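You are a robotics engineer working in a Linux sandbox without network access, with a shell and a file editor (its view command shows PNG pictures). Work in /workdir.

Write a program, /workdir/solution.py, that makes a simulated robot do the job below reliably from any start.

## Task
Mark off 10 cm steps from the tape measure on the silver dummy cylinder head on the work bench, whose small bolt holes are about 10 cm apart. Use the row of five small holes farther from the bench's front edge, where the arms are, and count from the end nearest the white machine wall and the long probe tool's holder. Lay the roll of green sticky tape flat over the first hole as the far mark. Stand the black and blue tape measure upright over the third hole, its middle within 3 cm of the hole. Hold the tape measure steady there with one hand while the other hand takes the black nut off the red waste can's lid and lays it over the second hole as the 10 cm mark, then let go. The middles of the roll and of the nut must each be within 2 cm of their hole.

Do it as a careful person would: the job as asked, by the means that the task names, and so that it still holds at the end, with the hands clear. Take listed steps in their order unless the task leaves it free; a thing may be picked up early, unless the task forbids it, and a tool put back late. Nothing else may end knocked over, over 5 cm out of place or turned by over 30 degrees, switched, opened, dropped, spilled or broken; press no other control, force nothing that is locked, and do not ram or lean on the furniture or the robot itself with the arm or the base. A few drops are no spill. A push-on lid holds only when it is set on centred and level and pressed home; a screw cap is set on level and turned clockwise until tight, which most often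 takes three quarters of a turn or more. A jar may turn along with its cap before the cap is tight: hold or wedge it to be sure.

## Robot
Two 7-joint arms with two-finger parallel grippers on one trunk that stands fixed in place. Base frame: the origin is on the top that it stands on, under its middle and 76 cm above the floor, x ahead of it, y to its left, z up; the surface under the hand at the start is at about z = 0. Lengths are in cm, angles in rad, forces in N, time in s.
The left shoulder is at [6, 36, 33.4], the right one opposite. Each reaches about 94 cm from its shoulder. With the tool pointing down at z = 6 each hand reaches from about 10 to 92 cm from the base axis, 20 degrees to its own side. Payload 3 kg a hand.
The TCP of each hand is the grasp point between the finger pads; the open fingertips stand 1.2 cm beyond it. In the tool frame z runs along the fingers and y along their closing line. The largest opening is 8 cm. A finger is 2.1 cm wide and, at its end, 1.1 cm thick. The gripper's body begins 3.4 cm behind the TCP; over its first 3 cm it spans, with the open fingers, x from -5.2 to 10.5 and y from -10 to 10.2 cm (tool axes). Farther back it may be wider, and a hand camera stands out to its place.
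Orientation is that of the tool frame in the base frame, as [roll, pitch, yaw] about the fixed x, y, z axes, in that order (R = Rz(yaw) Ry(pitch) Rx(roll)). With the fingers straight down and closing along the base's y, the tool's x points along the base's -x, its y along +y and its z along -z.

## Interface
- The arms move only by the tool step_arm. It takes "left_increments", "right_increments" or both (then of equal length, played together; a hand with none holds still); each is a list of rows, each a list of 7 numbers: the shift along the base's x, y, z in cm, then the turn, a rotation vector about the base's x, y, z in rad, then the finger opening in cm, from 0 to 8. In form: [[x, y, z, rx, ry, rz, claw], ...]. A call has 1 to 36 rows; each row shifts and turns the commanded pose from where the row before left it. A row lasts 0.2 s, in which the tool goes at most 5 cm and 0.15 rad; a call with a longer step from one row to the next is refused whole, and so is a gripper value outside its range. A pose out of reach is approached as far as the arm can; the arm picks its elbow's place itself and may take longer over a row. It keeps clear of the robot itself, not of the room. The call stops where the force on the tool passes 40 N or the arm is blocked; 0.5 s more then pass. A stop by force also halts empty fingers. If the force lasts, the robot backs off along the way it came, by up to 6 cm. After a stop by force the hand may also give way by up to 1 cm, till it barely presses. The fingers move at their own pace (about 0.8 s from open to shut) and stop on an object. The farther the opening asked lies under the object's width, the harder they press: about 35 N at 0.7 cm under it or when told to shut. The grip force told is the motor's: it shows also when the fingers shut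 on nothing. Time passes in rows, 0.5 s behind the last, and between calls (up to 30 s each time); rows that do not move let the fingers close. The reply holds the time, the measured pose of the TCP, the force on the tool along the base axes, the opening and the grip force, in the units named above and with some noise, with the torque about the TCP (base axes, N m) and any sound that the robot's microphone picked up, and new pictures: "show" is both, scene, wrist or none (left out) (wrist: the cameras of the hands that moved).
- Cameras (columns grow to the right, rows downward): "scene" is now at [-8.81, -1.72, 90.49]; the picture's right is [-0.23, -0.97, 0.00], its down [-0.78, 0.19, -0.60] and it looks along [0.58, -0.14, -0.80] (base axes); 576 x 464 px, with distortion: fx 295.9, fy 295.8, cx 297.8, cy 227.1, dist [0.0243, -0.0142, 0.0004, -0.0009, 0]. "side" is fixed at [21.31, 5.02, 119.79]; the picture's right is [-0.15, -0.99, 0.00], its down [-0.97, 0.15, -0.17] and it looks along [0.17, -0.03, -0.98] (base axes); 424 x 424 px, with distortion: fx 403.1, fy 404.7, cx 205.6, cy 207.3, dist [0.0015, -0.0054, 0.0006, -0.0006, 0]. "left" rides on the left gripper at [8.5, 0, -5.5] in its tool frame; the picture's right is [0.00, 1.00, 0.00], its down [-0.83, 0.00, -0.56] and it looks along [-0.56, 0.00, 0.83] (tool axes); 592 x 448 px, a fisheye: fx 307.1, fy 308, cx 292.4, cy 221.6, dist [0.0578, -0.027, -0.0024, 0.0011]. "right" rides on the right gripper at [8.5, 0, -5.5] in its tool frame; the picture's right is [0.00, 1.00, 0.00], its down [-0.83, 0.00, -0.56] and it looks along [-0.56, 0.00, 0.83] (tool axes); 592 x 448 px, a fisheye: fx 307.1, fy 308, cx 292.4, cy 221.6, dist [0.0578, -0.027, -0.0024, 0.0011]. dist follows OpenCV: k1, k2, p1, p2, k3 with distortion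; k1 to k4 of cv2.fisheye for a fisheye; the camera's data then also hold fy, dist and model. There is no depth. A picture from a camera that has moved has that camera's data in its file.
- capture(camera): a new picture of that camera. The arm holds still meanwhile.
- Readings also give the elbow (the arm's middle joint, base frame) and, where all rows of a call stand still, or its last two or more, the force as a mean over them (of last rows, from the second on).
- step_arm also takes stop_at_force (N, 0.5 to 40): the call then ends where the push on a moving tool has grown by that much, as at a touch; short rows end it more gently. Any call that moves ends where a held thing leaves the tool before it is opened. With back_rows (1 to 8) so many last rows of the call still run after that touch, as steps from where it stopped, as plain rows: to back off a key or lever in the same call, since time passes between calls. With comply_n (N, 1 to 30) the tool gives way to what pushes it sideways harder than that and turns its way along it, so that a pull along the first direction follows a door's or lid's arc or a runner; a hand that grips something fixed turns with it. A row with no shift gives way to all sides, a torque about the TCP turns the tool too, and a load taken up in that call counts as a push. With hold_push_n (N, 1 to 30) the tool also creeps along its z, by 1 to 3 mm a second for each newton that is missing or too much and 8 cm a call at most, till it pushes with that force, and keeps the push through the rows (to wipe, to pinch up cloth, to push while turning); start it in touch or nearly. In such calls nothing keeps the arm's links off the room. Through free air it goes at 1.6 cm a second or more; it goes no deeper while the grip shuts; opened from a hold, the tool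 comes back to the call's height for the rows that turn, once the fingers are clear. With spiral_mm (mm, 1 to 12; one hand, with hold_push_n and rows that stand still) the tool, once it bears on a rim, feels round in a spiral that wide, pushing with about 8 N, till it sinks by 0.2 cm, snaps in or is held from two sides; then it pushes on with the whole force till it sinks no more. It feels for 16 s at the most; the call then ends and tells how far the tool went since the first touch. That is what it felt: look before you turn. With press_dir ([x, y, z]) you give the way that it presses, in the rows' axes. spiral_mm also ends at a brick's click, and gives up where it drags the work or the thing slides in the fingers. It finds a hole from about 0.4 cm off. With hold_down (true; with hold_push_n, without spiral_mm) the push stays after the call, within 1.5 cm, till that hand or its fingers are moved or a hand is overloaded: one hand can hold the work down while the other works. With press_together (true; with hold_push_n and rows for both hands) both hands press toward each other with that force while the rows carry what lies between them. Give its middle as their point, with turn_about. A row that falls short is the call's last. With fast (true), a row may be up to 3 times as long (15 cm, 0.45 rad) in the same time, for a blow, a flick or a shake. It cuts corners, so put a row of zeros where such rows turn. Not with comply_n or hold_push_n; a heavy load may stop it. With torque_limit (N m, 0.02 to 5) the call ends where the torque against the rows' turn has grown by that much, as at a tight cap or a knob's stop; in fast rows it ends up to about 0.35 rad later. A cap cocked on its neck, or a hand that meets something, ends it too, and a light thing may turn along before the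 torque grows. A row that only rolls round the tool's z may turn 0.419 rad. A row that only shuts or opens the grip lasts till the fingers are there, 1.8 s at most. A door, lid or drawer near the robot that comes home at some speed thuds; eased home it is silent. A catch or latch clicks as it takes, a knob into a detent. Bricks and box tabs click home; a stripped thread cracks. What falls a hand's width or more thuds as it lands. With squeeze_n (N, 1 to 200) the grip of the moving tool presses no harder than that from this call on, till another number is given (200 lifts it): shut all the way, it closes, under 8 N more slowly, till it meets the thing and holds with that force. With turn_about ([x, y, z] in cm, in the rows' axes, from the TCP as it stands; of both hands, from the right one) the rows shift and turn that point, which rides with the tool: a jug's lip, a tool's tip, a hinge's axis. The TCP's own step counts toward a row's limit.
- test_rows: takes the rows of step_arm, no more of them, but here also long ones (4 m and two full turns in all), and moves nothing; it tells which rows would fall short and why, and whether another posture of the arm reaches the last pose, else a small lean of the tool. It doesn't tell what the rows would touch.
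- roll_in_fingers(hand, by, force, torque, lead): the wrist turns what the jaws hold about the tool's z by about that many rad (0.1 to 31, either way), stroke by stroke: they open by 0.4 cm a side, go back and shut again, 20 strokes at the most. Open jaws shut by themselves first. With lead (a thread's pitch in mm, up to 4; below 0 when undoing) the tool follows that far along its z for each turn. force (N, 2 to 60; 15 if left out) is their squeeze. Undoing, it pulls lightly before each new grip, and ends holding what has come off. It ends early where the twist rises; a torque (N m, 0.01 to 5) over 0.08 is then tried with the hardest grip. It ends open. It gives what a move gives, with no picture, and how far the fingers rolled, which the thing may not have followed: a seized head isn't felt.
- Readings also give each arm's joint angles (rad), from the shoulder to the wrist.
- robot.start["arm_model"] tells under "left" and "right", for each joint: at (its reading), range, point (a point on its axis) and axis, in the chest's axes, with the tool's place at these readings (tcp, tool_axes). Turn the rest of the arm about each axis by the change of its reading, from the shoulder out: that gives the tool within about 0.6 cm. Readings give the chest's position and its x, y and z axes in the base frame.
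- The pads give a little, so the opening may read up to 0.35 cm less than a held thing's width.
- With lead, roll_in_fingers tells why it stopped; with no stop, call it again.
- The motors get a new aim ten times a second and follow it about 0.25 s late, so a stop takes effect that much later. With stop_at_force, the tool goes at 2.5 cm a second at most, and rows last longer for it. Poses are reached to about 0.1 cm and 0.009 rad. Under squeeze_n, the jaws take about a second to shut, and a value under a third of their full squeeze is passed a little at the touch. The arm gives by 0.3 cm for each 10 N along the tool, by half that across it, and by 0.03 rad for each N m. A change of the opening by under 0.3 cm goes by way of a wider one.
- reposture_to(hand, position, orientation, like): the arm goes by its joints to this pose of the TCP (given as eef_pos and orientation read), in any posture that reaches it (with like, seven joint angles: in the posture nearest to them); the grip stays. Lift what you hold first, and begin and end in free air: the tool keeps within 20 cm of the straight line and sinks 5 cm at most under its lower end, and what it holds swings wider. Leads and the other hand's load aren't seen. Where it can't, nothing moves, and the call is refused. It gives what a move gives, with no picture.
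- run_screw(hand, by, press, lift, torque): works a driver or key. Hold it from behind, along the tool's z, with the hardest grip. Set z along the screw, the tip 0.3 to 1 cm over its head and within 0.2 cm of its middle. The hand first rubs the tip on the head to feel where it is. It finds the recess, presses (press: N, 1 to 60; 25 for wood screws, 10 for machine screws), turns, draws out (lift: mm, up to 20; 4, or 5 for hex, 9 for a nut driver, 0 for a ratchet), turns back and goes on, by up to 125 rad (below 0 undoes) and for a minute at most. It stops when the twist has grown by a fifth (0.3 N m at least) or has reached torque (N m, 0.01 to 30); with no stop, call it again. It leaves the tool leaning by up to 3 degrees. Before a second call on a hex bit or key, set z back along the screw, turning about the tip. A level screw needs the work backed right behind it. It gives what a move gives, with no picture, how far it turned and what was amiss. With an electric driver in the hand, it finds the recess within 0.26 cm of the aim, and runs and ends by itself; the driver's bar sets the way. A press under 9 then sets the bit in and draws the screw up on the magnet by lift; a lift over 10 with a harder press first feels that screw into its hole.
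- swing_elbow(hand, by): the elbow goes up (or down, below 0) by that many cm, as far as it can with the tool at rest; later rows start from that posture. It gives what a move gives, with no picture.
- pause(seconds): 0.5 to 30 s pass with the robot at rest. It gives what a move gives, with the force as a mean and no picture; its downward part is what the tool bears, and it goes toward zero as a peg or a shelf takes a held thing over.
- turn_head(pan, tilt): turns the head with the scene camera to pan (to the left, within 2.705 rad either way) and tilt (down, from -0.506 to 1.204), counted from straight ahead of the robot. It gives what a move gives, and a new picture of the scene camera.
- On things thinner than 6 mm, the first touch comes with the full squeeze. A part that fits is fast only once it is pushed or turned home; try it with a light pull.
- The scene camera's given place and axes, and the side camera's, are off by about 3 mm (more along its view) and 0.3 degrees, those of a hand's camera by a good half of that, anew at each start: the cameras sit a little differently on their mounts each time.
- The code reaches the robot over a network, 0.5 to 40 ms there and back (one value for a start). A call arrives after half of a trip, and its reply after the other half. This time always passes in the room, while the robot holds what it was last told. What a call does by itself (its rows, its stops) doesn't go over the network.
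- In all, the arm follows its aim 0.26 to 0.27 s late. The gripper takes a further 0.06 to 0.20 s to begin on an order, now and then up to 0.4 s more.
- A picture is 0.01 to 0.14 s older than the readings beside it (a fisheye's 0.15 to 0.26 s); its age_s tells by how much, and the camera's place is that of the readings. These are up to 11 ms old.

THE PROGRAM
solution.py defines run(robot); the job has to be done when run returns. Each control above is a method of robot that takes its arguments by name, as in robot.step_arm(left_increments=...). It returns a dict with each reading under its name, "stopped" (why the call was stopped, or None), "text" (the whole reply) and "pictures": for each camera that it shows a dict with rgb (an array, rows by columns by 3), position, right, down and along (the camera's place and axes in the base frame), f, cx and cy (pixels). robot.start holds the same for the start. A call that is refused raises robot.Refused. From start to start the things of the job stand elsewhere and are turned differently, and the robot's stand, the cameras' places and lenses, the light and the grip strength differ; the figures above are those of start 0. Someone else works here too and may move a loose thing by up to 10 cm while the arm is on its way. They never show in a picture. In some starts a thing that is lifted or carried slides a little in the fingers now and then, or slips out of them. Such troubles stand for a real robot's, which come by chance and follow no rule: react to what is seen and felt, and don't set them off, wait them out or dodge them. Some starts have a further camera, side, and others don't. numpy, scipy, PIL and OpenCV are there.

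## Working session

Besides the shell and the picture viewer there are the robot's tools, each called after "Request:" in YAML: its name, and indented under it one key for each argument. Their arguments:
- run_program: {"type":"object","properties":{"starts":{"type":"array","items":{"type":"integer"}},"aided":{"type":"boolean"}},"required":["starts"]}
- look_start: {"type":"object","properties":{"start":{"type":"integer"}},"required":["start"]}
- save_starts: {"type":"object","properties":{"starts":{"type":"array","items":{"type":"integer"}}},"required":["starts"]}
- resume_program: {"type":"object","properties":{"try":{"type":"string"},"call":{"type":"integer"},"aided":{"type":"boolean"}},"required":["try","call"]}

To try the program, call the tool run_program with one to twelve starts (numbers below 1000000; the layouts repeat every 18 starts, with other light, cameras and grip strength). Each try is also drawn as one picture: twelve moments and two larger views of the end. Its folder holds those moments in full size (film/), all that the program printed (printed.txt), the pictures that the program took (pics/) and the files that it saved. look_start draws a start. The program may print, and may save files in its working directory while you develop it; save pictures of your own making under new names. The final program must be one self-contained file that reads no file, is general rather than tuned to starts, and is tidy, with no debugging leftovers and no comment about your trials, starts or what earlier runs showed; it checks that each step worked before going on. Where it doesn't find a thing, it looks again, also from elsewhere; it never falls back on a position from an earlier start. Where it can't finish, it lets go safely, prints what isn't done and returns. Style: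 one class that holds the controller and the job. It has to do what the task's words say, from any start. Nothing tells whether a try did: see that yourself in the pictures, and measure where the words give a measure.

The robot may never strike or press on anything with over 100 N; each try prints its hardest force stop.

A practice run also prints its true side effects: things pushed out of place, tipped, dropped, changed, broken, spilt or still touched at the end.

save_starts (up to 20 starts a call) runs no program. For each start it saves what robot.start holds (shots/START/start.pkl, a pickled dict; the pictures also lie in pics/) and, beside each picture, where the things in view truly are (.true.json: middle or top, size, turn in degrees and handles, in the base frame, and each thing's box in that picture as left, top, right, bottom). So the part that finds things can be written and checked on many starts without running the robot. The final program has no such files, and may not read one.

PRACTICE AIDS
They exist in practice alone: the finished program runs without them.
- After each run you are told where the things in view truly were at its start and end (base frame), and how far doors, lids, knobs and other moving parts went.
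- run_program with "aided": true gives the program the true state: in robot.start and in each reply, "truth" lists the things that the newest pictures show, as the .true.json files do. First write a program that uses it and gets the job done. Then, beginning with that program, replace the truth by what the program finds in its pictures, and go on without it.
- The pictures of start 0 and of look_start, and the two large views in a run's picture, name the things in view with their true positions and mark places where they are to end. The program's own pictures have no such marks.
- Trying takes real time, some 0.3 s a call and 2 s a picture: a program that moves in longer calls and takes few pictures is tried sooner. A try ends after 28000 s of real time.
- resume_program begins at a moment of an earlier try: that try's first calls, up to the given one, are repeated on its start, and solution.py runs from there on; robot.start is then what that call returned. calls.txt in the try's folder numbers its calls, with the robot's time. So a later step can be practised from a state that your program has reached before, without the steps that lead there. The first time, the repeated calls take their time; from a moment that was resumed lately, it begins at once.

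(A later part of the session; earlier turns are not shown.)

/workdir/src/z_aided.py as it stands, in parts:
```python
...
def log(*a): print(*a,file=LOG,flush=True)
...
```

Request:
run_program:
  starts: [2,3,4,5,6,7,8,9]
  aided: true

```text
start 2: the program ran to its end; ended at 230 s after 112 calls; force stops 0; side effects: none; picture: runs/008_start2/film.png
truly, at the start (base frame, cm): insulating tape middle [58.5, 20.6, 1.0], turned -125.0 degrees; dummy head on the bench middle [33.0, -21.7, 8.3], turned -90.0 degrees; tape measure middle [59.7, -29.4, 3.3], turned -90.0 degrees; black nut middle [46.2, 41.4, 26.4], turned -65.0 degrees; waste can lid middle [45.1, 42.7, 27.5], turned to -0.0 degrees (shut 0.0, open 98.0); probe tool slide switch middle [21.8, 19.7, 25.6], slid to 0.0 (shut 0.0, open 1.2); probe tool zero button middle [21.8, 15.3, 25.6], slid to -0.0 (shut 0.0, open 0.4); multi-probe tool middle [23.1, 28.5, 21.4], turned -90.0 degrees; red waste can middle [45.1, 43.2, 13.7], turned -90.0 degrees
truly, at the end (base frame, cm): insulating tape middle [37.7, -1.5, 12.4], turned -131.0 degrees; dummy head on the bench middle [33.0, -21.7, 8.3], turned -90.0 degrees; tape measure middle [37.7, -20.5, 14.7], turned -90.0 degrees; black nut middle [37.7, -11.0, 11.8], turned -30.0 degrees; probe tool zero button middle [21.8, 15.3, 25.6], slid to -0.0 (shut 0.0, open 0.4); probe tool slide switch middle [21.8, 19.7, 25.6], slid to 0.0 (shut 0.0, open 1.2); waste can lid middle [45.1, 42.7, 27.5], turned to -0.0 degrees (shut 0.0, open 98.0); multi-probe tool middle [23.1, 28.5, 21.4], turned -90.0 degrees; head bolt middle [40.0, -51.8, 7.7], turned 2.0 degrees; head bolt middle [35.0, -51.8, 7.7], turned -21.0 degrees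; fourth probe middle [22.0, 18.9, 8.5], slid to -0.0 (shut 0.0, open 1.4); head bolt middle [30.0, -51.8, 7.7], turned -44.0 degrees; fifth probe middle [22.0, 9.3, 8.5], slid to -0.0 (shut 0.0, open 1.4); steel oil pot middle [38.1, 14.0, 3.0], turned -90.0 degrees; head bolt middle [25.0, -51.8, 7.7], turned -67.0 degrees; third probe middle [22.0, 28.5, 8.5], slid to -0.0 (shut 0.0, open 1.4)
truly, parts that move: waste can lid turns from 0 (shut) to 98 (open) degrees: -0 at the start, -0 to -0 on the way, -0 at the end; probe tool slide switch slides from 0 (shut) to 12 (open) mm: 0 at the start, 0 to 0 on the way, 0 at the end; probe tool zero button slides from 0 (shut) to 4 (open) mm: -0 at the start, -0 to -0 on the way, -0 at the end; right seat foot slides from 0 (shut) to 3 (open) mm: -0 at the start, -0 to -0 on the way, -0 at the end; fourth probe slides from 0 (shut) to 14 (open) mm: -0 at the start, -0 to -0 on the way, -0 at the end; fifth probe slides from 0 (shut) to 14 (open) mm: -0 at the start, -0 to -0 on the way, -0 at the end; third probe slides from 0 (shut) to 14 (open) mm: -0 at the start, -0 to -0 on the way, -0 at the end; left seat foot slides from 0 (shut) to 3 (open) mm: -0 at the start, -0 to -0 on the way, -0 at the end
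t 152.1 ['heard: thud']
While trying to lay the nut over the second hole: the nut slipped out of the left hand.
found nut [43.1 20.8  0.4]
END 229.8 {'roll': [37.7, -1.5, 12.4], 'nut': [37.7, -11.0, 11.8], 'tape measure': [37.7, -20.5, 14.7]}

start 3: the program ran to its end; ended at 189 s after 91 calls; force stops 0; side effects: none; picture: runs/008_start3/film.png
truly, at the start (base frame, cm): insulating tape middle [55.2, 19.6, 1.0], turned 176.0 degrees; dummy head on the bench middle [33.0, -26.7, 8.3], turned -90.0 degrees; tape measure middle [55.2, -19.2, 3.3], turned -90.0 degrees; black nut middle [48.1, 35.0, 26.4], turned -65.0 degrees; waste can lid middle [47.0, 36.3, 27.5], turned to -0.0 degrees (shut 0.0, open 98.0); probe tool slide switch middle [21.8, 14.7, 25.6], slid to 0.0 (shut 0.0, open 1.2); probe tool zero button middle [21.8, 10.3, 25.6], slid to -0.0 (shut 0.0, open 0.4); red waste can middle [47.0, 36.8, 13.7], turned -90.0 degrees; multi-probe tool middle [23.1, 23.5, 21.4], turned -90.0 degrees; steel oil pot middle [40.0, 7.6, 3.0], turned -90.0 degrees
truly, at the end (base frame, cm): insulating tape middle [37.6, -6.5, 12.4], turned -179.0 degrees; dummy head on the bench middle [33.0, -26.7, 8.3], turned -90.0 degrees; tape measure middle [37.9, -25.5, 14.7], turned -90.0 degrees; black nut middle [37.7, -16.1, 11.8], turned -89.0 degrees; probe tool slide switch middle [21.8, 14.7, 25.6], slid to 0.0 (shut 0.0, open 1.2); waste can lid middle [47.0, 36.3, 27.5], turned to -0.0 degrees (shut 0.0, open 98.0); probe tool zero button middle [21.8, 10.3, 25.6], slid to -0.0 (shut 0.0, open 0.4); multi-probe tool middle [23.1, 23.5, 21.4], turned -90.0 degrees; red waste can middle [47.0, 36.8, 13.7], turned -90.0 degrees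; fourth probe middle [22.0, 13.9, 8.5], slid to -0.0 (shut 0.0, open 1.4); third probe middle [22.0, 23.5, 8.5], slid to -0.0 (shut 0.0, open 1.4); head bolt middle [40.0, -56.8, 7.7], turned 2.0 degrees; head bolt middle [35.0, -56.8, 7.7], turned -21.0 degrees; fifth probe middle [22.0, 4.3, 8.5], slid to -0.0 (shut 0.0, open 1.4); steel oil pot middle [40.0, 7.6, 3.0], turned -90.0 degrees; sponge middle [35.0, 17.6, 1.6]
truly, parts that move: waste can lid turns from 0 (shut) to 98 (open) degrees: -0 at the start, -0 to -0 on the way, -0 at the end; probe tool slide switch slides from 0 (shut) to 12 (open) mm: 0 at the start, 0 to 0 on the way, 0 at the end; probe tool zero button slides from 0 (shut) to 4 (open) mm: -0 at the start, -0 to -0 on the way, -0 at the end; fourth probe slides from 0 (shut) to 14 (open) mm: -0 at the start, -0 to -0 on the way, -0 at the end; third probe slides from 0 (shut) to 14 (open) mm: -0 at the start, -0 to -0 on the way, -0 at the end; fifth probe slides from 0 (shut) to 14 (open) mm: -0 at the start, -0 to -0 on the way, -0 at the end; second probe slides from 0 (shut) to 14 (open) mm: -0 at the start, -0 to -0 on the way, -0 at the end; left seat foot slides from 0 (shut) to 3 (open) mm: -0 at the start, -0 to -0 on the way, -0 at the end
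END 188.8 {'roll': [37.6, -6.5, 12.4], 'nut': [37.7, -16.1, 11.8], 'tape measure': [37.9, -25.5, 14.7]}

start 4: the program ran to its end; ended at 38 s after 22 calls; force stops 0; side effects: none; picture: runs/008_start4/film.png
truly, at the start (base frame, cm): insulating tape middle [58.9, 10.0, 1.0], turned 79.0 degrees; dummy head on the bench middle [33.0, -21.7, 8.3], turned -90.0 degrees; tape measure middle [59.4, -12.9, 3.3], turned -90.0 degrees; black nut middle [48.1, 39.6, 26.4], turned -65.0 degrees; probe tool zero button middle [21.8, 15.3, 25.6], slid to -0.0 (shut 0.0, open 0.4); waste can lid middle [47.0, 40.9, 27.5], turned to -0.0 degrees (shut 0.0, open 98.0); probe tool slide switch middle [21.8, 19.7, 25.6], slid to 0.0 (shut 0.0, open 1.2); multi-probe tool middle [23.1, 28.5, 21.4], turned -90.0 degrees; right seat foot middle [22.0, 14.1, 13.0], slid to -0.0 (shut 0.0, open 0.3); red waste can middle [47.0, 41.4, 13.7], turned -90.0 degrees; steel oil pot middle [40.0, 12.2, 3.0], turned -90.0 degrees; fourth probe middle [22.0, 18.9, 8.5], slid to -0.0 (shut 0.0, open 1.4); fifth probe middle [22.0, 9.3, 8.5], slid to -0.0 (shut 0.0, open 1.4)
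truly, at the end (base frame, cm): insulating tape middle [51.0, 12.6, 1.0], turned 88.0 degrees; dummy head on the bench middle [33.0, -21.7, 8.3], turned -90.0 degrees; tape measure middle [59.4, -12.9, 3.3], turned -90.0 degrees; black nut middle [48.1, 39.6, 26.4], turned -65.0 degrees; steel oil pot middle [40.0, 12.2, 3.0], turned -90.0 degrees; fifth probe middle [22.0, 9.3, 8.5], slid to -0.0 (shut 0.0, open 1.4); sponge middle [35.0, 22.2, 1.6]; probe tool zero button middle [21.8, 15.3, 25.6], slid to -0.0 (shut 0.0, open 0.4); probe tool slide switch middle [21.8, 19.7, 25.6], slid to 0.0 (shut 0.0, open 1.2); fourth probe middle [22.0, 18.9, 8.5], slid to -0.0 (shut 0.0, open 1.4); setting bar middle [50.0, -19.8, 0.8], turned -89.0 degrees; waste can lid middle [47.0, 40.9, 27.5], turned to -0.0 degrees (shut 0.0, open 98.0); multi-probe tool middle [23.1, 28.5, 21.4], turned -90.0 degrees; blue rag middle [74.2, -8.2, 0.1]; third probe middle [22.0, 28.5, 8.5], slid to -0.0 (shut 0.0, open 1.4); red waste can middle [47.0, 41.4, 13.7], turned -90.0 degrees
truly, parts that move: probe tool zero button slides from 0 (shut) to 4 (open) mm: -0 at the start, -0 to -0 on the way, -0 at the end; waste can lid turns from 0 (shut) to 98 (open) degrees: -0 at the start, -0 to -0 on the way, -0 at the end; probe tool slide switch slides from 0 (shut) to 12 (open) mm: 0 at the start, 0 to 0 on the way, 0 at the end; right seat foot slides from 0 (shut) to 3 (open) mm: -0 at the start, -0 to -0 on the way, -0 at the end; fourth probe slides from 0 (shut) to 14 (open) mm: -0 at the start, -0 to -0 on the way, -0 at the end; fifth probe slides from 0 (shut) to 14 (open) mm: -0 at the start, -0 to -0 on the way, -0 at the end; third probe slides from 0 (shut) to 14 (open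) mm: -0 at the start, -0 to -0 on the way, -0 at the end; left seat foot slides from 0 (shut) to 3 (open) mm: -0 at the start, -0 to -0 on the way, -0 at the end
t 38.5 ['heard: thud']
While trying to lay the roll over the first hole: the roll slipped out of the right hand.
While trying to lay the roll over the first hole: the left hand has no clear way.
While trying to lay the roll over the first hole: the left hand has no clear way.
While trying to lay the roll over the first hole: the left hand has no clear way.
While trying to lay the roll over the first hole: the left hand has no clear way.
While trying to lay the roll over the first hole: the left hand has no clear way.
GIVEUP could not lay the roll over the first hole
END 38.5 {'tape measure': [59.4, -12.9, 3.3], 'nut': [48.1, 39.6, 26.4]}

start 5: the program ran to its end; ended at 272 s after 132 calls; force stops 0; side effects: none; picture: runs/008_start5/film.png
truly, at the start (base frame, cm): insulating tape middle [49.9, 15.2, 1.0], turned 120.0 degrees; dummy head on the bench middle [33.0, -26.7, 8.3], turned -90.0 degrees; tape measure middle [60.5, -13.4, 3.3], turned -90.0 degrees; black nut middle [48.1, 33.0, 26.4], turned -65.0 degrees; waste can lid middle [47.0, 34.3, 27.5], turned to -0.0 degrees (shut 0.0, open 98.0); probe tool slide switch middle [21.8, 14.7, 25.6], slid to 0.0 (shut 0.0, open 1.2); probe tool zero button middle [21.8, 10.3, 25.6], slid to -0.0 (shut 0.0, open 0.4); multi-probe tool middle [23.1, 23.5, 21.4], turned -90.0 degrees; red waste can middle [47.0, 34.8, 13.7], turned -90.0 degrees; right seat foot middle [22.0, 9.1, 13.0], slid to -0.0 (shut 0.0, open 0.3)
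truly, at the end (base frame, cm): insulating tape middle [37.7, -6.4, 12.4], turned 60.0 degrees; dummy head on the bench middle [33.0, -26.7, 8.3], turned -90.0 degrees; tape measure middle [37.5, -25.5, 14.7], turned -90.0 degrees; black nut middle [37.8, -16.1, 11.8], turned -90.0 degrees; waste can lid middle [47.0, 34.3, 27.5], turned to -0.0 degrees (shut 0.0, open 98.0); probe tool slide switch middle [21.8, 14.7, 25.6], slid to 0.0 (shut 0.0, open 1.2); probe tool zero button middle [21.8, 10.3, 25.6], slid to -0.0 (shut 0.0, open 0.4); multi-probe tool middle [23.1, 23.5, 21.4], turned -90.0 degrees; red waste can middle [47.0, 34.8, 13.7], turned -90.0 degrees; fourth probe middle [22.0, 13.9, 8.5], slid to -0.0 (shut 0.0, open 1.4); third probe middle [22.0, 23.5, 8.5], slid to -0.0 (shut 0.0, open 1.4); head bolt middle [40.0, -56.8, 7.7], turned 2.0 degrees; head bolt middle [35.0, -56.8, 7.7], turned -21.0 degrees; fifth probe middle [22.0, 4.3, 8.5], slid to -0.0 (shut 0.0, open 1.4); sponge middle [35.0, 15.6, 1.6]; head bolt middle [30.0, -56.8, 7.7], turned -44.0 degrees
truly, parts that move: waste can lid turns from 0 (shut) to 98 (open) degrees: -0 at the start, -0 to -0 on the way, -0 at the end; probe tool slide switch slides from 0 (shut) to 12 (open) mm: 0 at the start, 0 to 0 on the way, 0 at the end; probe tool zero button slides from 0 (shut) to 4 (open) mm: -0 at the start, -0 to -0 on the way, -0 at the end; right seat foot slides from 0 (shut) to 3 (open) mm: -0 at the start, -0 to -0 on the way, -0 at the end; fourth probe slides from 0 (shut) to 14 (open) mm: -0 at the start, -0 to -0 on the way, -0 at the end; third probe slides from 0 (shut) to 14 (open) mm: -0 at the start, -0 to -0 on the way, -0 at the end; fifth probe slides from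 0 (shut) to 14 (open) mm: -0 at the start, -0 to -0 on the way, -0 at the end; left seat foot slides from 0 (shut) to 3 (open) mm: -0 at the start, -0 to -0 on the way, -0 at the end
While trying to lay the roll over the first hole: the roll slipped out of the right hand.
found roll [50.1 15.1  1. ]
While trying to lay the roll over the first hole: the roll slipped out of the right hand.
found roll [50.2 15.1  1. ]
moved nut [37.8, -16.0, 12.1] -> [37.8, -16.1, 11.8] -90.0 0 t 254.2
END 272.4 {'roll': [37.7, -6.4, 12.4], 'nut': [37.8, -16.1, 11.8], 'tape measure': [37.5, -25.5, 14.7]}

start 6: the program ran to its end; ended at 232 s after 111 calls; force stops 0; side effects: none; picture: runs/008_start6/film.png
truly, at the start (base frame, cm): insulating tape middle [54.0, 7.7, 1.0], turned 48.0 degrees; dummy head on the bench middle [33.0, -26.7, 8.3], turned -90.0 degrees; tape measure middle [59.8, -11.1, 3.3], turned -90.0 degrees; black nut middle [48.1, 32.0, 26.4], turned -65.0 degrees; waste can lid middle [47.0, 33.3, 27.5], turned to -0.0 degrees (shut 0.0, open 98.0); probe tool slide switch middle [21.8, 14.7, 25.6], slid to 0.0 (shut 0.0, open 1.2); probe tool zero button middle [21.8, 10.3, 25.6], slid to -0.0 (shut 0.0, open 0.4); multi-probe tool middle [23.1, 23.5, 21.4], turned -90.0 degrees; red waste can middle [47.0, 33.8, 13.7], turned -90.0 degrees; right seat foot middle [22.0, 9.1, 13.0], slid to -0.0 (shut 0.0, open 0.3); fourth probe middle [22.0, 13.9, 8.5], slid to -0.0 (shut 0.0, open 1.4); third probe middle [22.0, 23.5, 8.5], slid to -0.0 (shut 0.0, open 1.4); sponge middle [35.0, 14.6, 1.6]; steel oil pot middle [40.0, 4.6, 3.0], turned -90.0 degrees; setting bar middle [50.0, -27.4, 0.8], turned -89.0 degrees; left seat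 foot middle [22.0, 37.9, 13.0], slid to -0.0 (shut 0.0, open 0.3)
truly, at the end (base frame, cm): insulating tape middle [37.8, -6.4, 12.4], turned 61.0 degrees; dummy head on the bench middle [33.0, -26.7, 8.3], turned -90.0 degrees; tape measure middle [37.6, -25.4, 14.7], turned -90.0 degrees; black nut middle [37.6, -15.9, 11.8], turned -90.0 degrees; waste can lid middle [47.0, 33.3, 27.5], turned to -0.0 degrees (shut 0.0, open 98.0); probe tool slide switch middle [21.8, 14.7, 25.6], slid to 0.0 (shut 0.0, open 1.2); probe tool zero button middle [21.8, 10.3, 25.6], slid to -0.0 (shut 0.0, open 0.4); multi-probe tool middle [23.1, 23.5, 21.4], turned -90.0 degrees; red waste can middle [47.0, 33.8, 13.7], turned -90.0 degrees; fourth probe middle [22.0, 13.9, 8.5], slid to -0.0 (shut 0.0, open 1.4); third probe middle [22.0, 23.5, 8.5], slid to -0.0 (shut 0.0, open 1.4); head bolt middle [40.0, -56.8, 7.7], turned 2.0 degrees; head bolt middle [35.0, -56.8, 7.7], turned -21.0 degrees; fifth probe middle [22.0, 4.3, 8.5], slid to -0.0 (shut 0.0, open 1.4); sponge middle [35.0, 14.6, 1.6]; head bolt middle [30.0, -56.8, 7.7], turned -44.0 degrees
truly, parts that move: waste can lid turns from 0 (shut) to 98 (open) degrees: -0 at the start, -0 to -0 on the way, -0 at the end; probe tool slide switch slides from 0 (shut) to 12 (open) mm: 0 at the start, 0 to 0 on the way, 0 at the end; probe tool zero button slides from 0 (shut) to 4 (open) mm: -0 at the start, -0 to -0 on the way, -0 at the end; right seat foot slides from 0 (shut) to 3 (open) mm: -0 at the start, -0 to -0 on the way, -0 at the end; fourth probe slides from 0 (shut) to 14 (open) mm: -0 at the start, -0 to -0 on the way, -0 at the end; third probe slides from 0 (shut) to 14 (open) mm: -0 at the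 start, -0 to -0 on the way, -0 at the end; left seat foot slides from 0 (shut) to 3 (open) mm: -0 at the start, -0 to -0 on the way, -0 at the end; fifth probe slides from 0 (shut) to 14 (open) mm: -0 at the start, -0 to -0 on the way, -0 at the end
While trying to lay the roll over the first hole: the roll slipped out of the right hand.
found roll [53.8  7.4  1. ]
END 231.7 {'roll': [37.8, -6.4, 12.4], 'nut': [37.6, -15.9, 11.8], 'tape measure': [37.6, -25.4, 14.7]}

start 7: the program ran to its end; ended at 84 s after 44 calls; force stops 0; side effects: tape measure tipped; picture: runs/008_start7/film.png
truly, at the start (base frame, cm): insulating tape middle [47.8, 16.3, 1.0], turned -79.0 degrees; dummy head on the bench middle [33.0, -26.7, 8.3], turned -90.0 degrees; tape measure middle [58.9, -31.1, 3.3], turned -90.0 degrees; black nut middle [48.1, 34.3, 26.4], turned -65.0 degrees; waste can lid middle [47.0, 35.6, 27.5], turned to -0.0 degrees (shut 0.0, open 98.0); probe tool slide switch middle [21.8, 14.7, 25.6], slid to 0.0 (shut 0.0, open 1.2); probe tool zero button middle [21.8, 10.3, 25.6], slid to -0.0 (shut 0.0, open 0.4); multi-probe tool middle [23.1, 23.5, 21.4], turned -90.0 degrees; red waste can middle [47.0, 36.1, 13.7], turned -90.0 degrees; right seat foot middle [22.0, 9.1, 13.0], slid to -0.0 (shut 0.0, open 0.3); steel oil pot middle [40.0, 7.0, 3.0], turned -90.0 degrees; fourth probe middle [22.0, 13.9, 8.5], slid to -0.0 (shut 0.0, open 1.4); third probe middle [22.0, 23.5, 8.5], slid to -0.0 (shut 0.0, open 1.4); sponge middle [35.0, 17.0, 1.6]; fifth probe middle [22.0, 4.3, 8.5], slid to -0.0 (shut 0.0, open 1.4); left seat foot middle [22.0, 37.9, 13.0], slid to -0.0 (shut 0.0, open 0.3)
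truly, at the end (base frame, cm): insulating tape middle [37.7, -6.5, 12.4], turned -15.0 degrees; dummy head on the bench middle [33.0, -26.7, 8.3], turned -90.0 degrees; tape measure middle [55.2, -25.9, 2.4], turned -95.0 degrees; black nut middle [48.1, 34.3, 26.4], turned -65.0 degrees; setting bar middle [50.0, -25.0, 0.8], turned -89.0 degrees; waste can lid middle [47.0, 35.6, 27.5], turned to -0.0 degrees (shut 0.0, open 98.0); probe tool slide switch middle [21.8, 14.7, 25.6], slid to 0.0 (shut 0.0, open 1.2); probe tool zero button middle [21.8, 10.3, 25.6], slid to -0.0 (shut 0.0, open 0.4); multi-probe tool middle [23.1, 23.5, 21.4], turned -90.0 degrees; steel dowel middle [65.0, -36.0, 0.6], turned -90.0 degrees; head bolt middle [40.0, -56.8, 7.7], turned 2.0 degrees; silver nut middle [57.0, -48.0, 0.8], turned -90.0 degrees; head bolt middle [35.0, -56.8, 7.7], turned -21.0 degrees; steel dowel middle [65.8, -38.2, 0.6], turned -90.0 degrees; steel dowel middle [65.0, -40.4, 0.6], turned -90.0 degrees; head bolt middle [30.0, -56.8, 7.7], turned -44.0 degrees
truly, parts that move: waste can lid turns from 0 (shut) to 98 (open) degrees: -0 at the start, -0 to -0 on the way, -0 at the end; probe tool slide switch slides from 0 (shut) to 12 (open) mm: 0 at the start, 0 to 0 on the way, 0 at the end; probe tool zero button slides from 0 (shut) to 4 (open) mm: -0 at the start, -0 to -0 on the way, -0 at the end; right seat foot slides from 0 (shut) to 3 (open) mm: -0 at the start, -0 to -0 on the way, -0 at the end; fourth probe slides from 0 (shut) to 14 (open) mm: -0 at the start, -0 to -0 on the way, -0 at the end; third probe slides from 0 (shut) to 14 (open) mm: -0 at the start, -0 to -0 on the way, -0 at the end; fifth probe slides from 0 (shut) to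 14 (open) mm: -0 at the start, -0 to -0 on the way, -0 at the end; left seat foot slides from 0 (shut) to 3 (open) mm: -0 at the start, -0 to -0 on the way, -0 at the end
moved roll [37.7, -6.4, 12.8] -> [37.7, -6.5, 12.4] -15.0 0 t 53.2
While trying to stand the tape measure over the third hole: the tape measure slipped out of the right hand.
tilted tape measure [55.2, -25.9, 2.4] -95.0 105
GIVEUP tilted
END 84.2 {'nut': [48.1, 34.3, 26.4], 'roll': [37.7, -6.5, 12.4], 'tape measure': [55.2, -25.9, 2.4]}

start 8: the program ran to its end; ended at 231 s after 104 calls; force stops 0; side effects: none; picture: runs/008_start8/film.png
truly, at the start (base frame, cm): insulating tape middle [59.8, 5.1, 1.0], turned -94.0 degrees; dummy head on the bench middle [33.0, -26.7, 8.3], turned -90.0 degrees; tape measure middle [58.4, -37.2, 3.3], turned -90.0 degrees; black nut middle [48.1, 34.8, 26.4], turned -65.0 degrees; waste can lid middle [47.0, 36.1, 27.5], turned to -0.0 degrees (shut 0.0, open 98.0); probe tool zero button middle [21.8, 10.3, 25.6], slid to -0.0 (shut 0.0, open 0.4); probe tool slide switch middle [21.8, 14.7, 25.6], slid to 0.0 (shut 0.0, open 1.2); multi-probe tool middle [23.1, 23.5, 21.4], turned -90.0 degrees; right seat foot middle [22.0, 9.1, 13.0], slid to -0.0 (shut 0.0, open 0.3); head bolt middle [40.0, -56.8, 7.7], turned 2.0 degrees; red waste can middle [47.0, 36.6, 13.7], turned -90.0 degrees; steel oil pot middle [40.0, 7.4, 3.0], turned -90.0 degrees; head bolt middle [35.0, -56.8, 7.7], turned -21.0 degrees; fourth probe middle [22.0, 13.9, 8.5], slid to -0.0 (shut 0.0, open 1.4); fifth probe middle [22.0, 4.3, 8.5], slid to -0.0 (shut 0.0, open 1.4); head bolt middle [30.0, -56.8, 7.7], turned -44.0 degrees
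truly, at the end (base frame, cm): insulating tape middle [37.7, -6.5, 12.4], turned 86.0 degrees; dummy head on the bench middle [33.0, -26.7, 8.3], turned -90.0 degrees; tape measure middle [37.7, -25.3, 14.7], turned -90.0 degrees; black nut middle [37.7, -16.0, 11.8], turned -90.0 degrees; probe tool slide switch middle [21.8, 14.7, 25.6], slid to 0.0 (shut 0.0, open 1.2); waste can lid middle [47.0, 36.1, 27.5], turned to -0.0 degrees (shut 0.0, open 98.0); probe tool zero button middle [21.8, 10.3, 25.6], slid to -0.0 (shut 0.0, open 0.4); multi-probe tool middle [23.1, 23.5, 21.4], turned -90.0 degrees; red waste can middle [47.0, 36.6, 13.7], turned -90.0 degrees; fourth probe middle [22.0, 13.9, 8.5], slid to -0.0 (shut 0.0, open 1.4); third probe middle [22.0, 23.5, 8.5], slid to -0.0 (shut 0.0, open 1.4); head bolt middle [40.0, -56.8, 7.7], turned 2.0 degrees; head bolt middle [35.0, -56.8, 7.7], turned -21.0 degrees; fifth probe middle [22.0, 4.3, 8.5], slid to -0.0 (shut 0.0, open 1.4); steel oil pot middle [40.0, 7.4, 3.0], turned -90.0 degrees; sponge middle [35.0, 17.4, 1.6]
truly, parts that move: waste can lid turns from 0 (shut) to 98 (open) degrees: -0 at the start, -0 to -0 on the way, -0 at the end; probe tool zero button slides from 0 (shut) to 4 (open) mm: -0 at the start, -0 to -0 on the way, -0 at the end; probe tool slide switch slides from 0 (shut) to 12 (open) mm: 0 at the start, 0 to 0 on the way, 0 at the end; right seat foot slides from 0 (shut) to 3 (open) mm: -0 at the start, -0 to -0 on the way, -0 at the end; fourth probe slides from 0 (shut) to 14 (open) mm: -0 at the start, -0 to -0 on the way, -0 at the end; fifth probe slides from 0 (shut) to 14 (open) mm: -0 at the start, -0 to -0 on the way, -0 at the end; third probe slides from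 0 (shut) to 14 (open) mm: -0 at the start, -0 to -0 on the way, -0 at the end; left seat foot slides from 0 (shut) to 3 (open) mm: -0 at the start, -0 to -0 on the way, -0 at the end
NIR left
NIR left
END 230.5 {'roll': [37.7, -6.5, 12.4], 'nut': [37.7, -16.0, 11.8], 'tape measure': [37.7, -25.3, 14.7]}

start 9: the program ran to its end; ended at 175 s after 89 calls; force stops 0; side effects: tape measure is still touched; lid nut was dropped, not set down; picture: runs/008_start9/film.png
truly, at the start (base frame, cm): insulating tape middle [52.6, 10.0, 1.0], turned 68.0 degrees; dummy head on the bench middle [33.0, -26.7, 8.3], turned -90.0 degrees; tape measure middle [60.1, -38.0, 3.3], turned -90.0 degrees; black nut middle [48.1, 33.5, 26.4], turned -65.0 degrees; waste can lid middle [47.0, 34.8, 27.5], turned to -0.0 degrees (shut 0.0, open 98.0); probe tool zero button middle [21.8, 10.3, 25.6], slid to -0.0 (shut 0.0, open 0.4); probe tool slide switch middle [21.8, 14.7, 25.6], slid to 0.0 (shut 0.0, open 1.2); multi-probe tool middle [23.1, 23.5, 21.4], turned -90.0 degrees; right seat foot middle [22.0, 9.1, 13.0], slid to -0.0 (shut 0.0, open 0.3); red waste can middle [47.0, 35.3, 13.7], turned -90.0 degrees; steel oil pot middle [40.0, 6.1, 3.0], turned -90.0 degrees; fourth probe middle [22.0, 13.9, 8.5], slid to -0.0 (shut 0.0, open 1.4); sponge middle [35.0, 16.1, 1.6]; fifth probe middle [22.0, 4.3, 8.5], slid to -0.0 (shut 0.0, open 1.4); third probe middle [22.0, 23.5, 8.5], slid to -0.0 (shut 0.0, open 1.4)
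truly, at the end (base frame, cm): insulating tape middle [37.7, -6.4, 12.4], turned 74.0 degrees; dummy head on the bench middle [33.0, -26.7, 8.3], turned -90.0 degrees; tape measure middle [37.7, -25.5, 14.8], turned -90.0 degrees; black nut middle [43.3, 11.2, 0.4], turned -76.0 degrees; setting bar middle [50.0, -25.9, 0.8], turned -89.0 degrees; waste can lid middle [47.0, 34.8, 27.5], turned to -0.0 degrees (shut 0.0, open 98.0); probe tool slide switch middle [21.8, 14.7, 25.6], slid to 0.0 (shut 0.0, open 1.2); probe tool zero button middle [21.8, 10.3, 25.6], slid to -0.0 (shut 0.0, open 0.4); multi-probe tool middle [23.1, 23.5, 21.4], turned -90.0 degrees; head bolt middle [40.0, -56.8, 7.7], turned 2.0 degrees; head bolt middle [35.0, -56.8, 7.7], turned -21.0 degrees; head bolt middle [30.0, -56.8, 7.7], turned -44.0 degrees; silver nut middle [57.0, -48.9, 0.8], turned -90.0 degrees; fifth probe middle [22.0, 4.3, 8.5], slid to -0.0 (shut 0.0, open 1.4); steel oil pot middle [40.0, 6.1, 3.0], turned -90.0 degrees; silver nut middle [60.6, -49.2, 0.8], turned -33.0 degrees
truly, parts that move: waste can lid turns from 0 (shut) to 98 (open) degrees: -0 at the start, -0 to -0 on the way, -0 at the end; probe tool zero button slides from 0 (shut) to 4 (open) mm: -0 at the start, -0 to -0 on the way, -0 at the end; probe tool slide switch slides from 0 (shut) to 12 (open) mm: 0 at the start, 0 to 0 on the way, 0 at the end; right seat foot slides from 0 (shut) to 3 (open) mm: -0 at the start, -0 to -0 on the way, -0 at the end; fourth probe slides from 0 (shut) to 14 (open) mm: -0 at the start, -0 to -0 on the way, -0 at the end; fifth probe slides from 0 (shut) to 14 (open) mm: -0 at the start, -0 to -0 on the way, -0 at the end; third probe slides from 0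 (shut) to 14 (open) mm: -0 at the start, -0 to -0 on the way, -0 at the end; left seat foot slides from 0 (shut) to 3 (open) mm: -0 at the start, -0 to -0 on the way, -0 at the end
moved roll [52.6, 10.0, 1.0] -> [54.8, 18.0, 1.0] 69.0 0 t 27.6
t 167.0 ['heard: thud, thud']
While trying to lay the nut over the second hole: the nut slipped out of the left hand.
found nut [43.3 11.2  0.4]
While trying to lay the nut over the second hole: the left hand has no room at the nut.
While trying to lay the nut over the second hole: the left hand has no room at the nut.
While trying to lay the nut over the second hole: the left hand has no room at the nut.
While trying to lay the nut over the second hole: the left hand has no room at the nut.
While trying to lay the nut over the second hole: the left hand has no room at the nut.
GIVEUP could not lay the nut over the second hole
END 175.1 {'roll': [37.7, -6.4, 12.4], 'nut': [43.3, 11.2, 0.4]}
```

```bash
cd /workdir && for s in 2 4 5 6 7 9; do echo "== $s"; python3 - $s <<'E'
import re,sys
L=open(f'runs/008_start{sys.argv[1]}/log.txt').read().split('\n')
prev={}
for i,l in enumerate(L):
    if 'held thing' in l or 'left the' in l or 'leaves' in l or ('stopped' in l and 'force on the tool changed' not in l):
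        for k in L[max(0,i-3):i+2]: print(re.sub(r' M\[.*?\] q \[.*?\]','',k)[:330])
        print()
E
done; grep -h "not in reach" runs/008_start8/log.txt
```

```text
== 2
  t144.5 left [46.07, 41.82, 27.67, -64.61, 3.78, -0.09] w1.53 g33.5 F[-0.6, -0.2, -0.1]  []
  t146.4 left [46.06, 41.94, 30.05, -64.61, 3.78, -0.09] w1.53 g33.4 F[0.2, -0.3, 1.1]  []
 choose left nut [37.7, -10.51, 13.07, -90.0, 3.78, -0.09] [[46.0, 36.0, 34.0, -64.0, 4.0, -0.0], [42.0, 16.0, 34.0, -77.0, 4.0, -0.0], [38.0, -11.0, 34.0, -90.0, 4.0, -0.0], [38.0, -11.0, 16.0, -90.0, 4.0, -0.0]]
  t152.1 left [42.1, 16.22, 34.08, -76.92, 3.72, 0.02] w0.02 g25.7 F[0.0, -0.8, -0.4] stopped in row 21 (left hand): the held thing left the tool; the commanded pose is now the measured one ['heard: thud']
  t153.8 left [42.09, 16.23, 34.08, -76.92, 3.72, 0.02] w7.96 g0.1 F[-0.2, 0.6, -0.6]  []

== 4
  t31.4 right [57.97, 10.3, 1.91, -19.88, 20.11, 0.09] w6.0 g38.9 F[0.2, -0.2, 0.9]  []
  t33.3 right [57.17, 10.61, 4.24, -19.88, 20.11, 0.09] w6.0 g39.4 F[-0.2, -0.5, -0.3]  []
 choose right roll [36.72, -1.4, 13.26, 0.0, 20.11, 0.09] [[51.0, 11.0, 20.0, -20.0, 20.0, 0.0], [47.0, 5.0, 20.0, -20.0, 20.0, 0.0], [37.0, -1.0, 20.0, 0.0, 20.0, 0.0], [37.0, -1.0, 16.0, 0.0, 20.0, 0.0]]
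  t38.5 right [47.18, 4.72, 19.78, -20.15, 20.11, 0.46] w0.0 g28.2 F[-0.3, 0.1, -0.5] stopped in row 19 (right hand): the held thing left the tool; the commanded pose is now the measured one ['heard: thud']


== 5
  t33.4 right [50.07, 15.16, 1.49, 89.99, -0.06, 0.09] w6.14 g21.0 F[0.1, 0.1, 0.6]  []
  t35.3 right [50.01, 15.18, 4.01, 89.99, -0.06, 0.09] w6.14 g21.1 F[0.8, 0.0, 0.0]  []
 choose right roll [37.74, -6.42, 12.84, 150.0, -0.06, 0.09] [[50.0, 15.0, 19.0, 90.0, 0.0, 0.0], [44.0, 4.0, 19.0, 120.0, -0.0, 0.0], [38.0, -6.0, 19.0, 150.0, -0.0, 0.0], [38.0, -6.0, 15.0, 150.0, -0.0, 0.0]]
  t37.8 right [50.08, 15.2, 13.04, 89.99, 0.29, -0.26] w0.0 g15.5 F[0.7, 0.6, 2.3] stopped in row 8 (right hand): the held thing left the tool; the commanded pose is now the measured one []
  t41.4 left [41.12, 15.96, 42.89, 0.3, -9.8, 0.09] w8.01 g0.0 F[0.2, 0.6, -0.2]  []

  t71.4 right [50.06, 15.01, 3.8, 79.9, -0.11, -0.21] w8.01 g0.0 F[0.7, -0.9, 0.0]  []
  t74.2 right [49.99, 15.02, 1.25, 79.9, -0.11, -0.21] w8.01 g0.1 F[-0.7, -0.2, -0.4]  []
  t75.7 right [49.99, 15.02, 1.25, 79.9, -0.23, -0.09] w6.04 g20.9 F[0.1, 0.9, 1.2]  []
  t77.9 right [50.1, 15.05, 3.81, 79.9, -0.11, -0.21] w0.0 g16.4 F[0.9, 0.6, -0.1] stopped in row 7 (right hand): the held thing left the tool; the commanded pose is now the measured one []
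  t81.5 left [41.0, 16.08, 42.99, 0.3, -9.8, 0.09] w8.01 g0.0 F[0.7, 0.2, 0.8]  []

== 6
  t27.8 right [53.89, 7.74, 4.0, -20.32, -0.0, -0.03] w8.0 g0.1 F[0.1, -0.9, 0.8]  []
  t30.6 right [53.97, 7.78, 1.38, -20.2, -0.0, -0.02] w8.0 g0.0 F[-0.5, 0.2, 0.1]  []
  t32.1 right [53.98, 7.79, 1.4, -20.2, 0.11, -0.02] w6.04 g30.4 F[0.5, 0.0, -0.1]  []
  t34.5 right [53.97, 7.74, 3.94, -20.2, 0.11, -0.02] w0.01 g22.9 F[1.0, -0.6, 0.3] stopped in row 7 (right hand): the held thing left the tool; the commanded pose is now the measured one []
  t38.1 left [40.97, 15.94, 42.93, -0.08, -10.2, -0.09] w8.0 g0.1 F[0.3, -0.2, -0.6]  []

== 7
  t73.3 right [58.99, -31.07, 4.71, 90.27, -0.0, 0.09] w3.22 g21.6 F[-0.5, 0.7, 0.2]  []
  t75.2 right [58.97, -31.04, 7.28, 90.39, 0.0, 0.09] w3.17 g22.0 F[-1.0, 0.3, 0.6]  []
 choose right tape measure [37.7, -25.47, 16.11, 90.0, -0.0, 0.09] [[59.0, -31.0, 19.0, 90.0, 0.0, 0.0], [48.0, -28.0, 19.0, 90.0, -0.0, 0.0], [38.0, -25.0, 19.0, 90.0, -0.0, 0.0], [38.0, -25.0, 19.0, 90.0, -0.0, 0.0]]
  t80.6 right [41.12, -26.24, 18.64, 90.27, 0.0, -0.26] w0.0 g15.1 F[0.2, -0.3, 0.3] stopped in row 23 (right hand): the held thing left the tool; the commanded pose is now the measured one []
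  t84.2 left [41.04, 16.24, 43.04, 0.19, -10.08, 0.09] w8.0 g0.1 F[1.0, -0.1, 0.4]  []

== 9
  t159.3 left [47.75, 33.93, 27.42, -64.72, 8.08, 0.02] w1.53 g34.3 F[-0.9, 0.4, 0.7]  []
  t161.3 left [47.54, 34.12, 29.86, -64.72, 8.08, 0.02] w1.53 g34.6 F[-0.5, -1.0, 0.1]  []
 choose left nut [37.7, -15.41, 12.82, -90.0, 8.08, 0.02] [[48.0, 34.0, 34.0, -64.0, 8.0, -0.0], [43.0, 9.0, 34.0, -77.0, 8.0, -0.0], [38.0, -15.0, 34.0, -90.0, 8.0, 0.0], [38.0, -15.0, 15.0, -90.0, 8.0, 0.0]]
  t167.0 left [42.61, 9.43, 33.93, -77.61, 7.91, 0.02] w0.0 g25.8 F[-0.2, -0.1, -0.2] stopped in row 23 (left hand): the held thing left the tool; the commanded pose is now the measured one ['heard: thud, thud']
  t168.9 left [42.61, 9.44, 33.92, -77.61, 7.91, 0.02] w8.01 g0.1 F[0.7, 0.5, -0.1]  []

 not in reach left hand would fall short: row 3, 4, 5 (row 3: the arm would meet the robot's body; short by 5.3 cm and 1.065 rad; another posture of the arm reaches the last pose)
 not in reach left hand would fall short: row 3, 4, 5 (row 3: the arm would meet the robot's body; short by 6.4 cm and 0.89 rad; another posture of the arm reaches the last pose)
```

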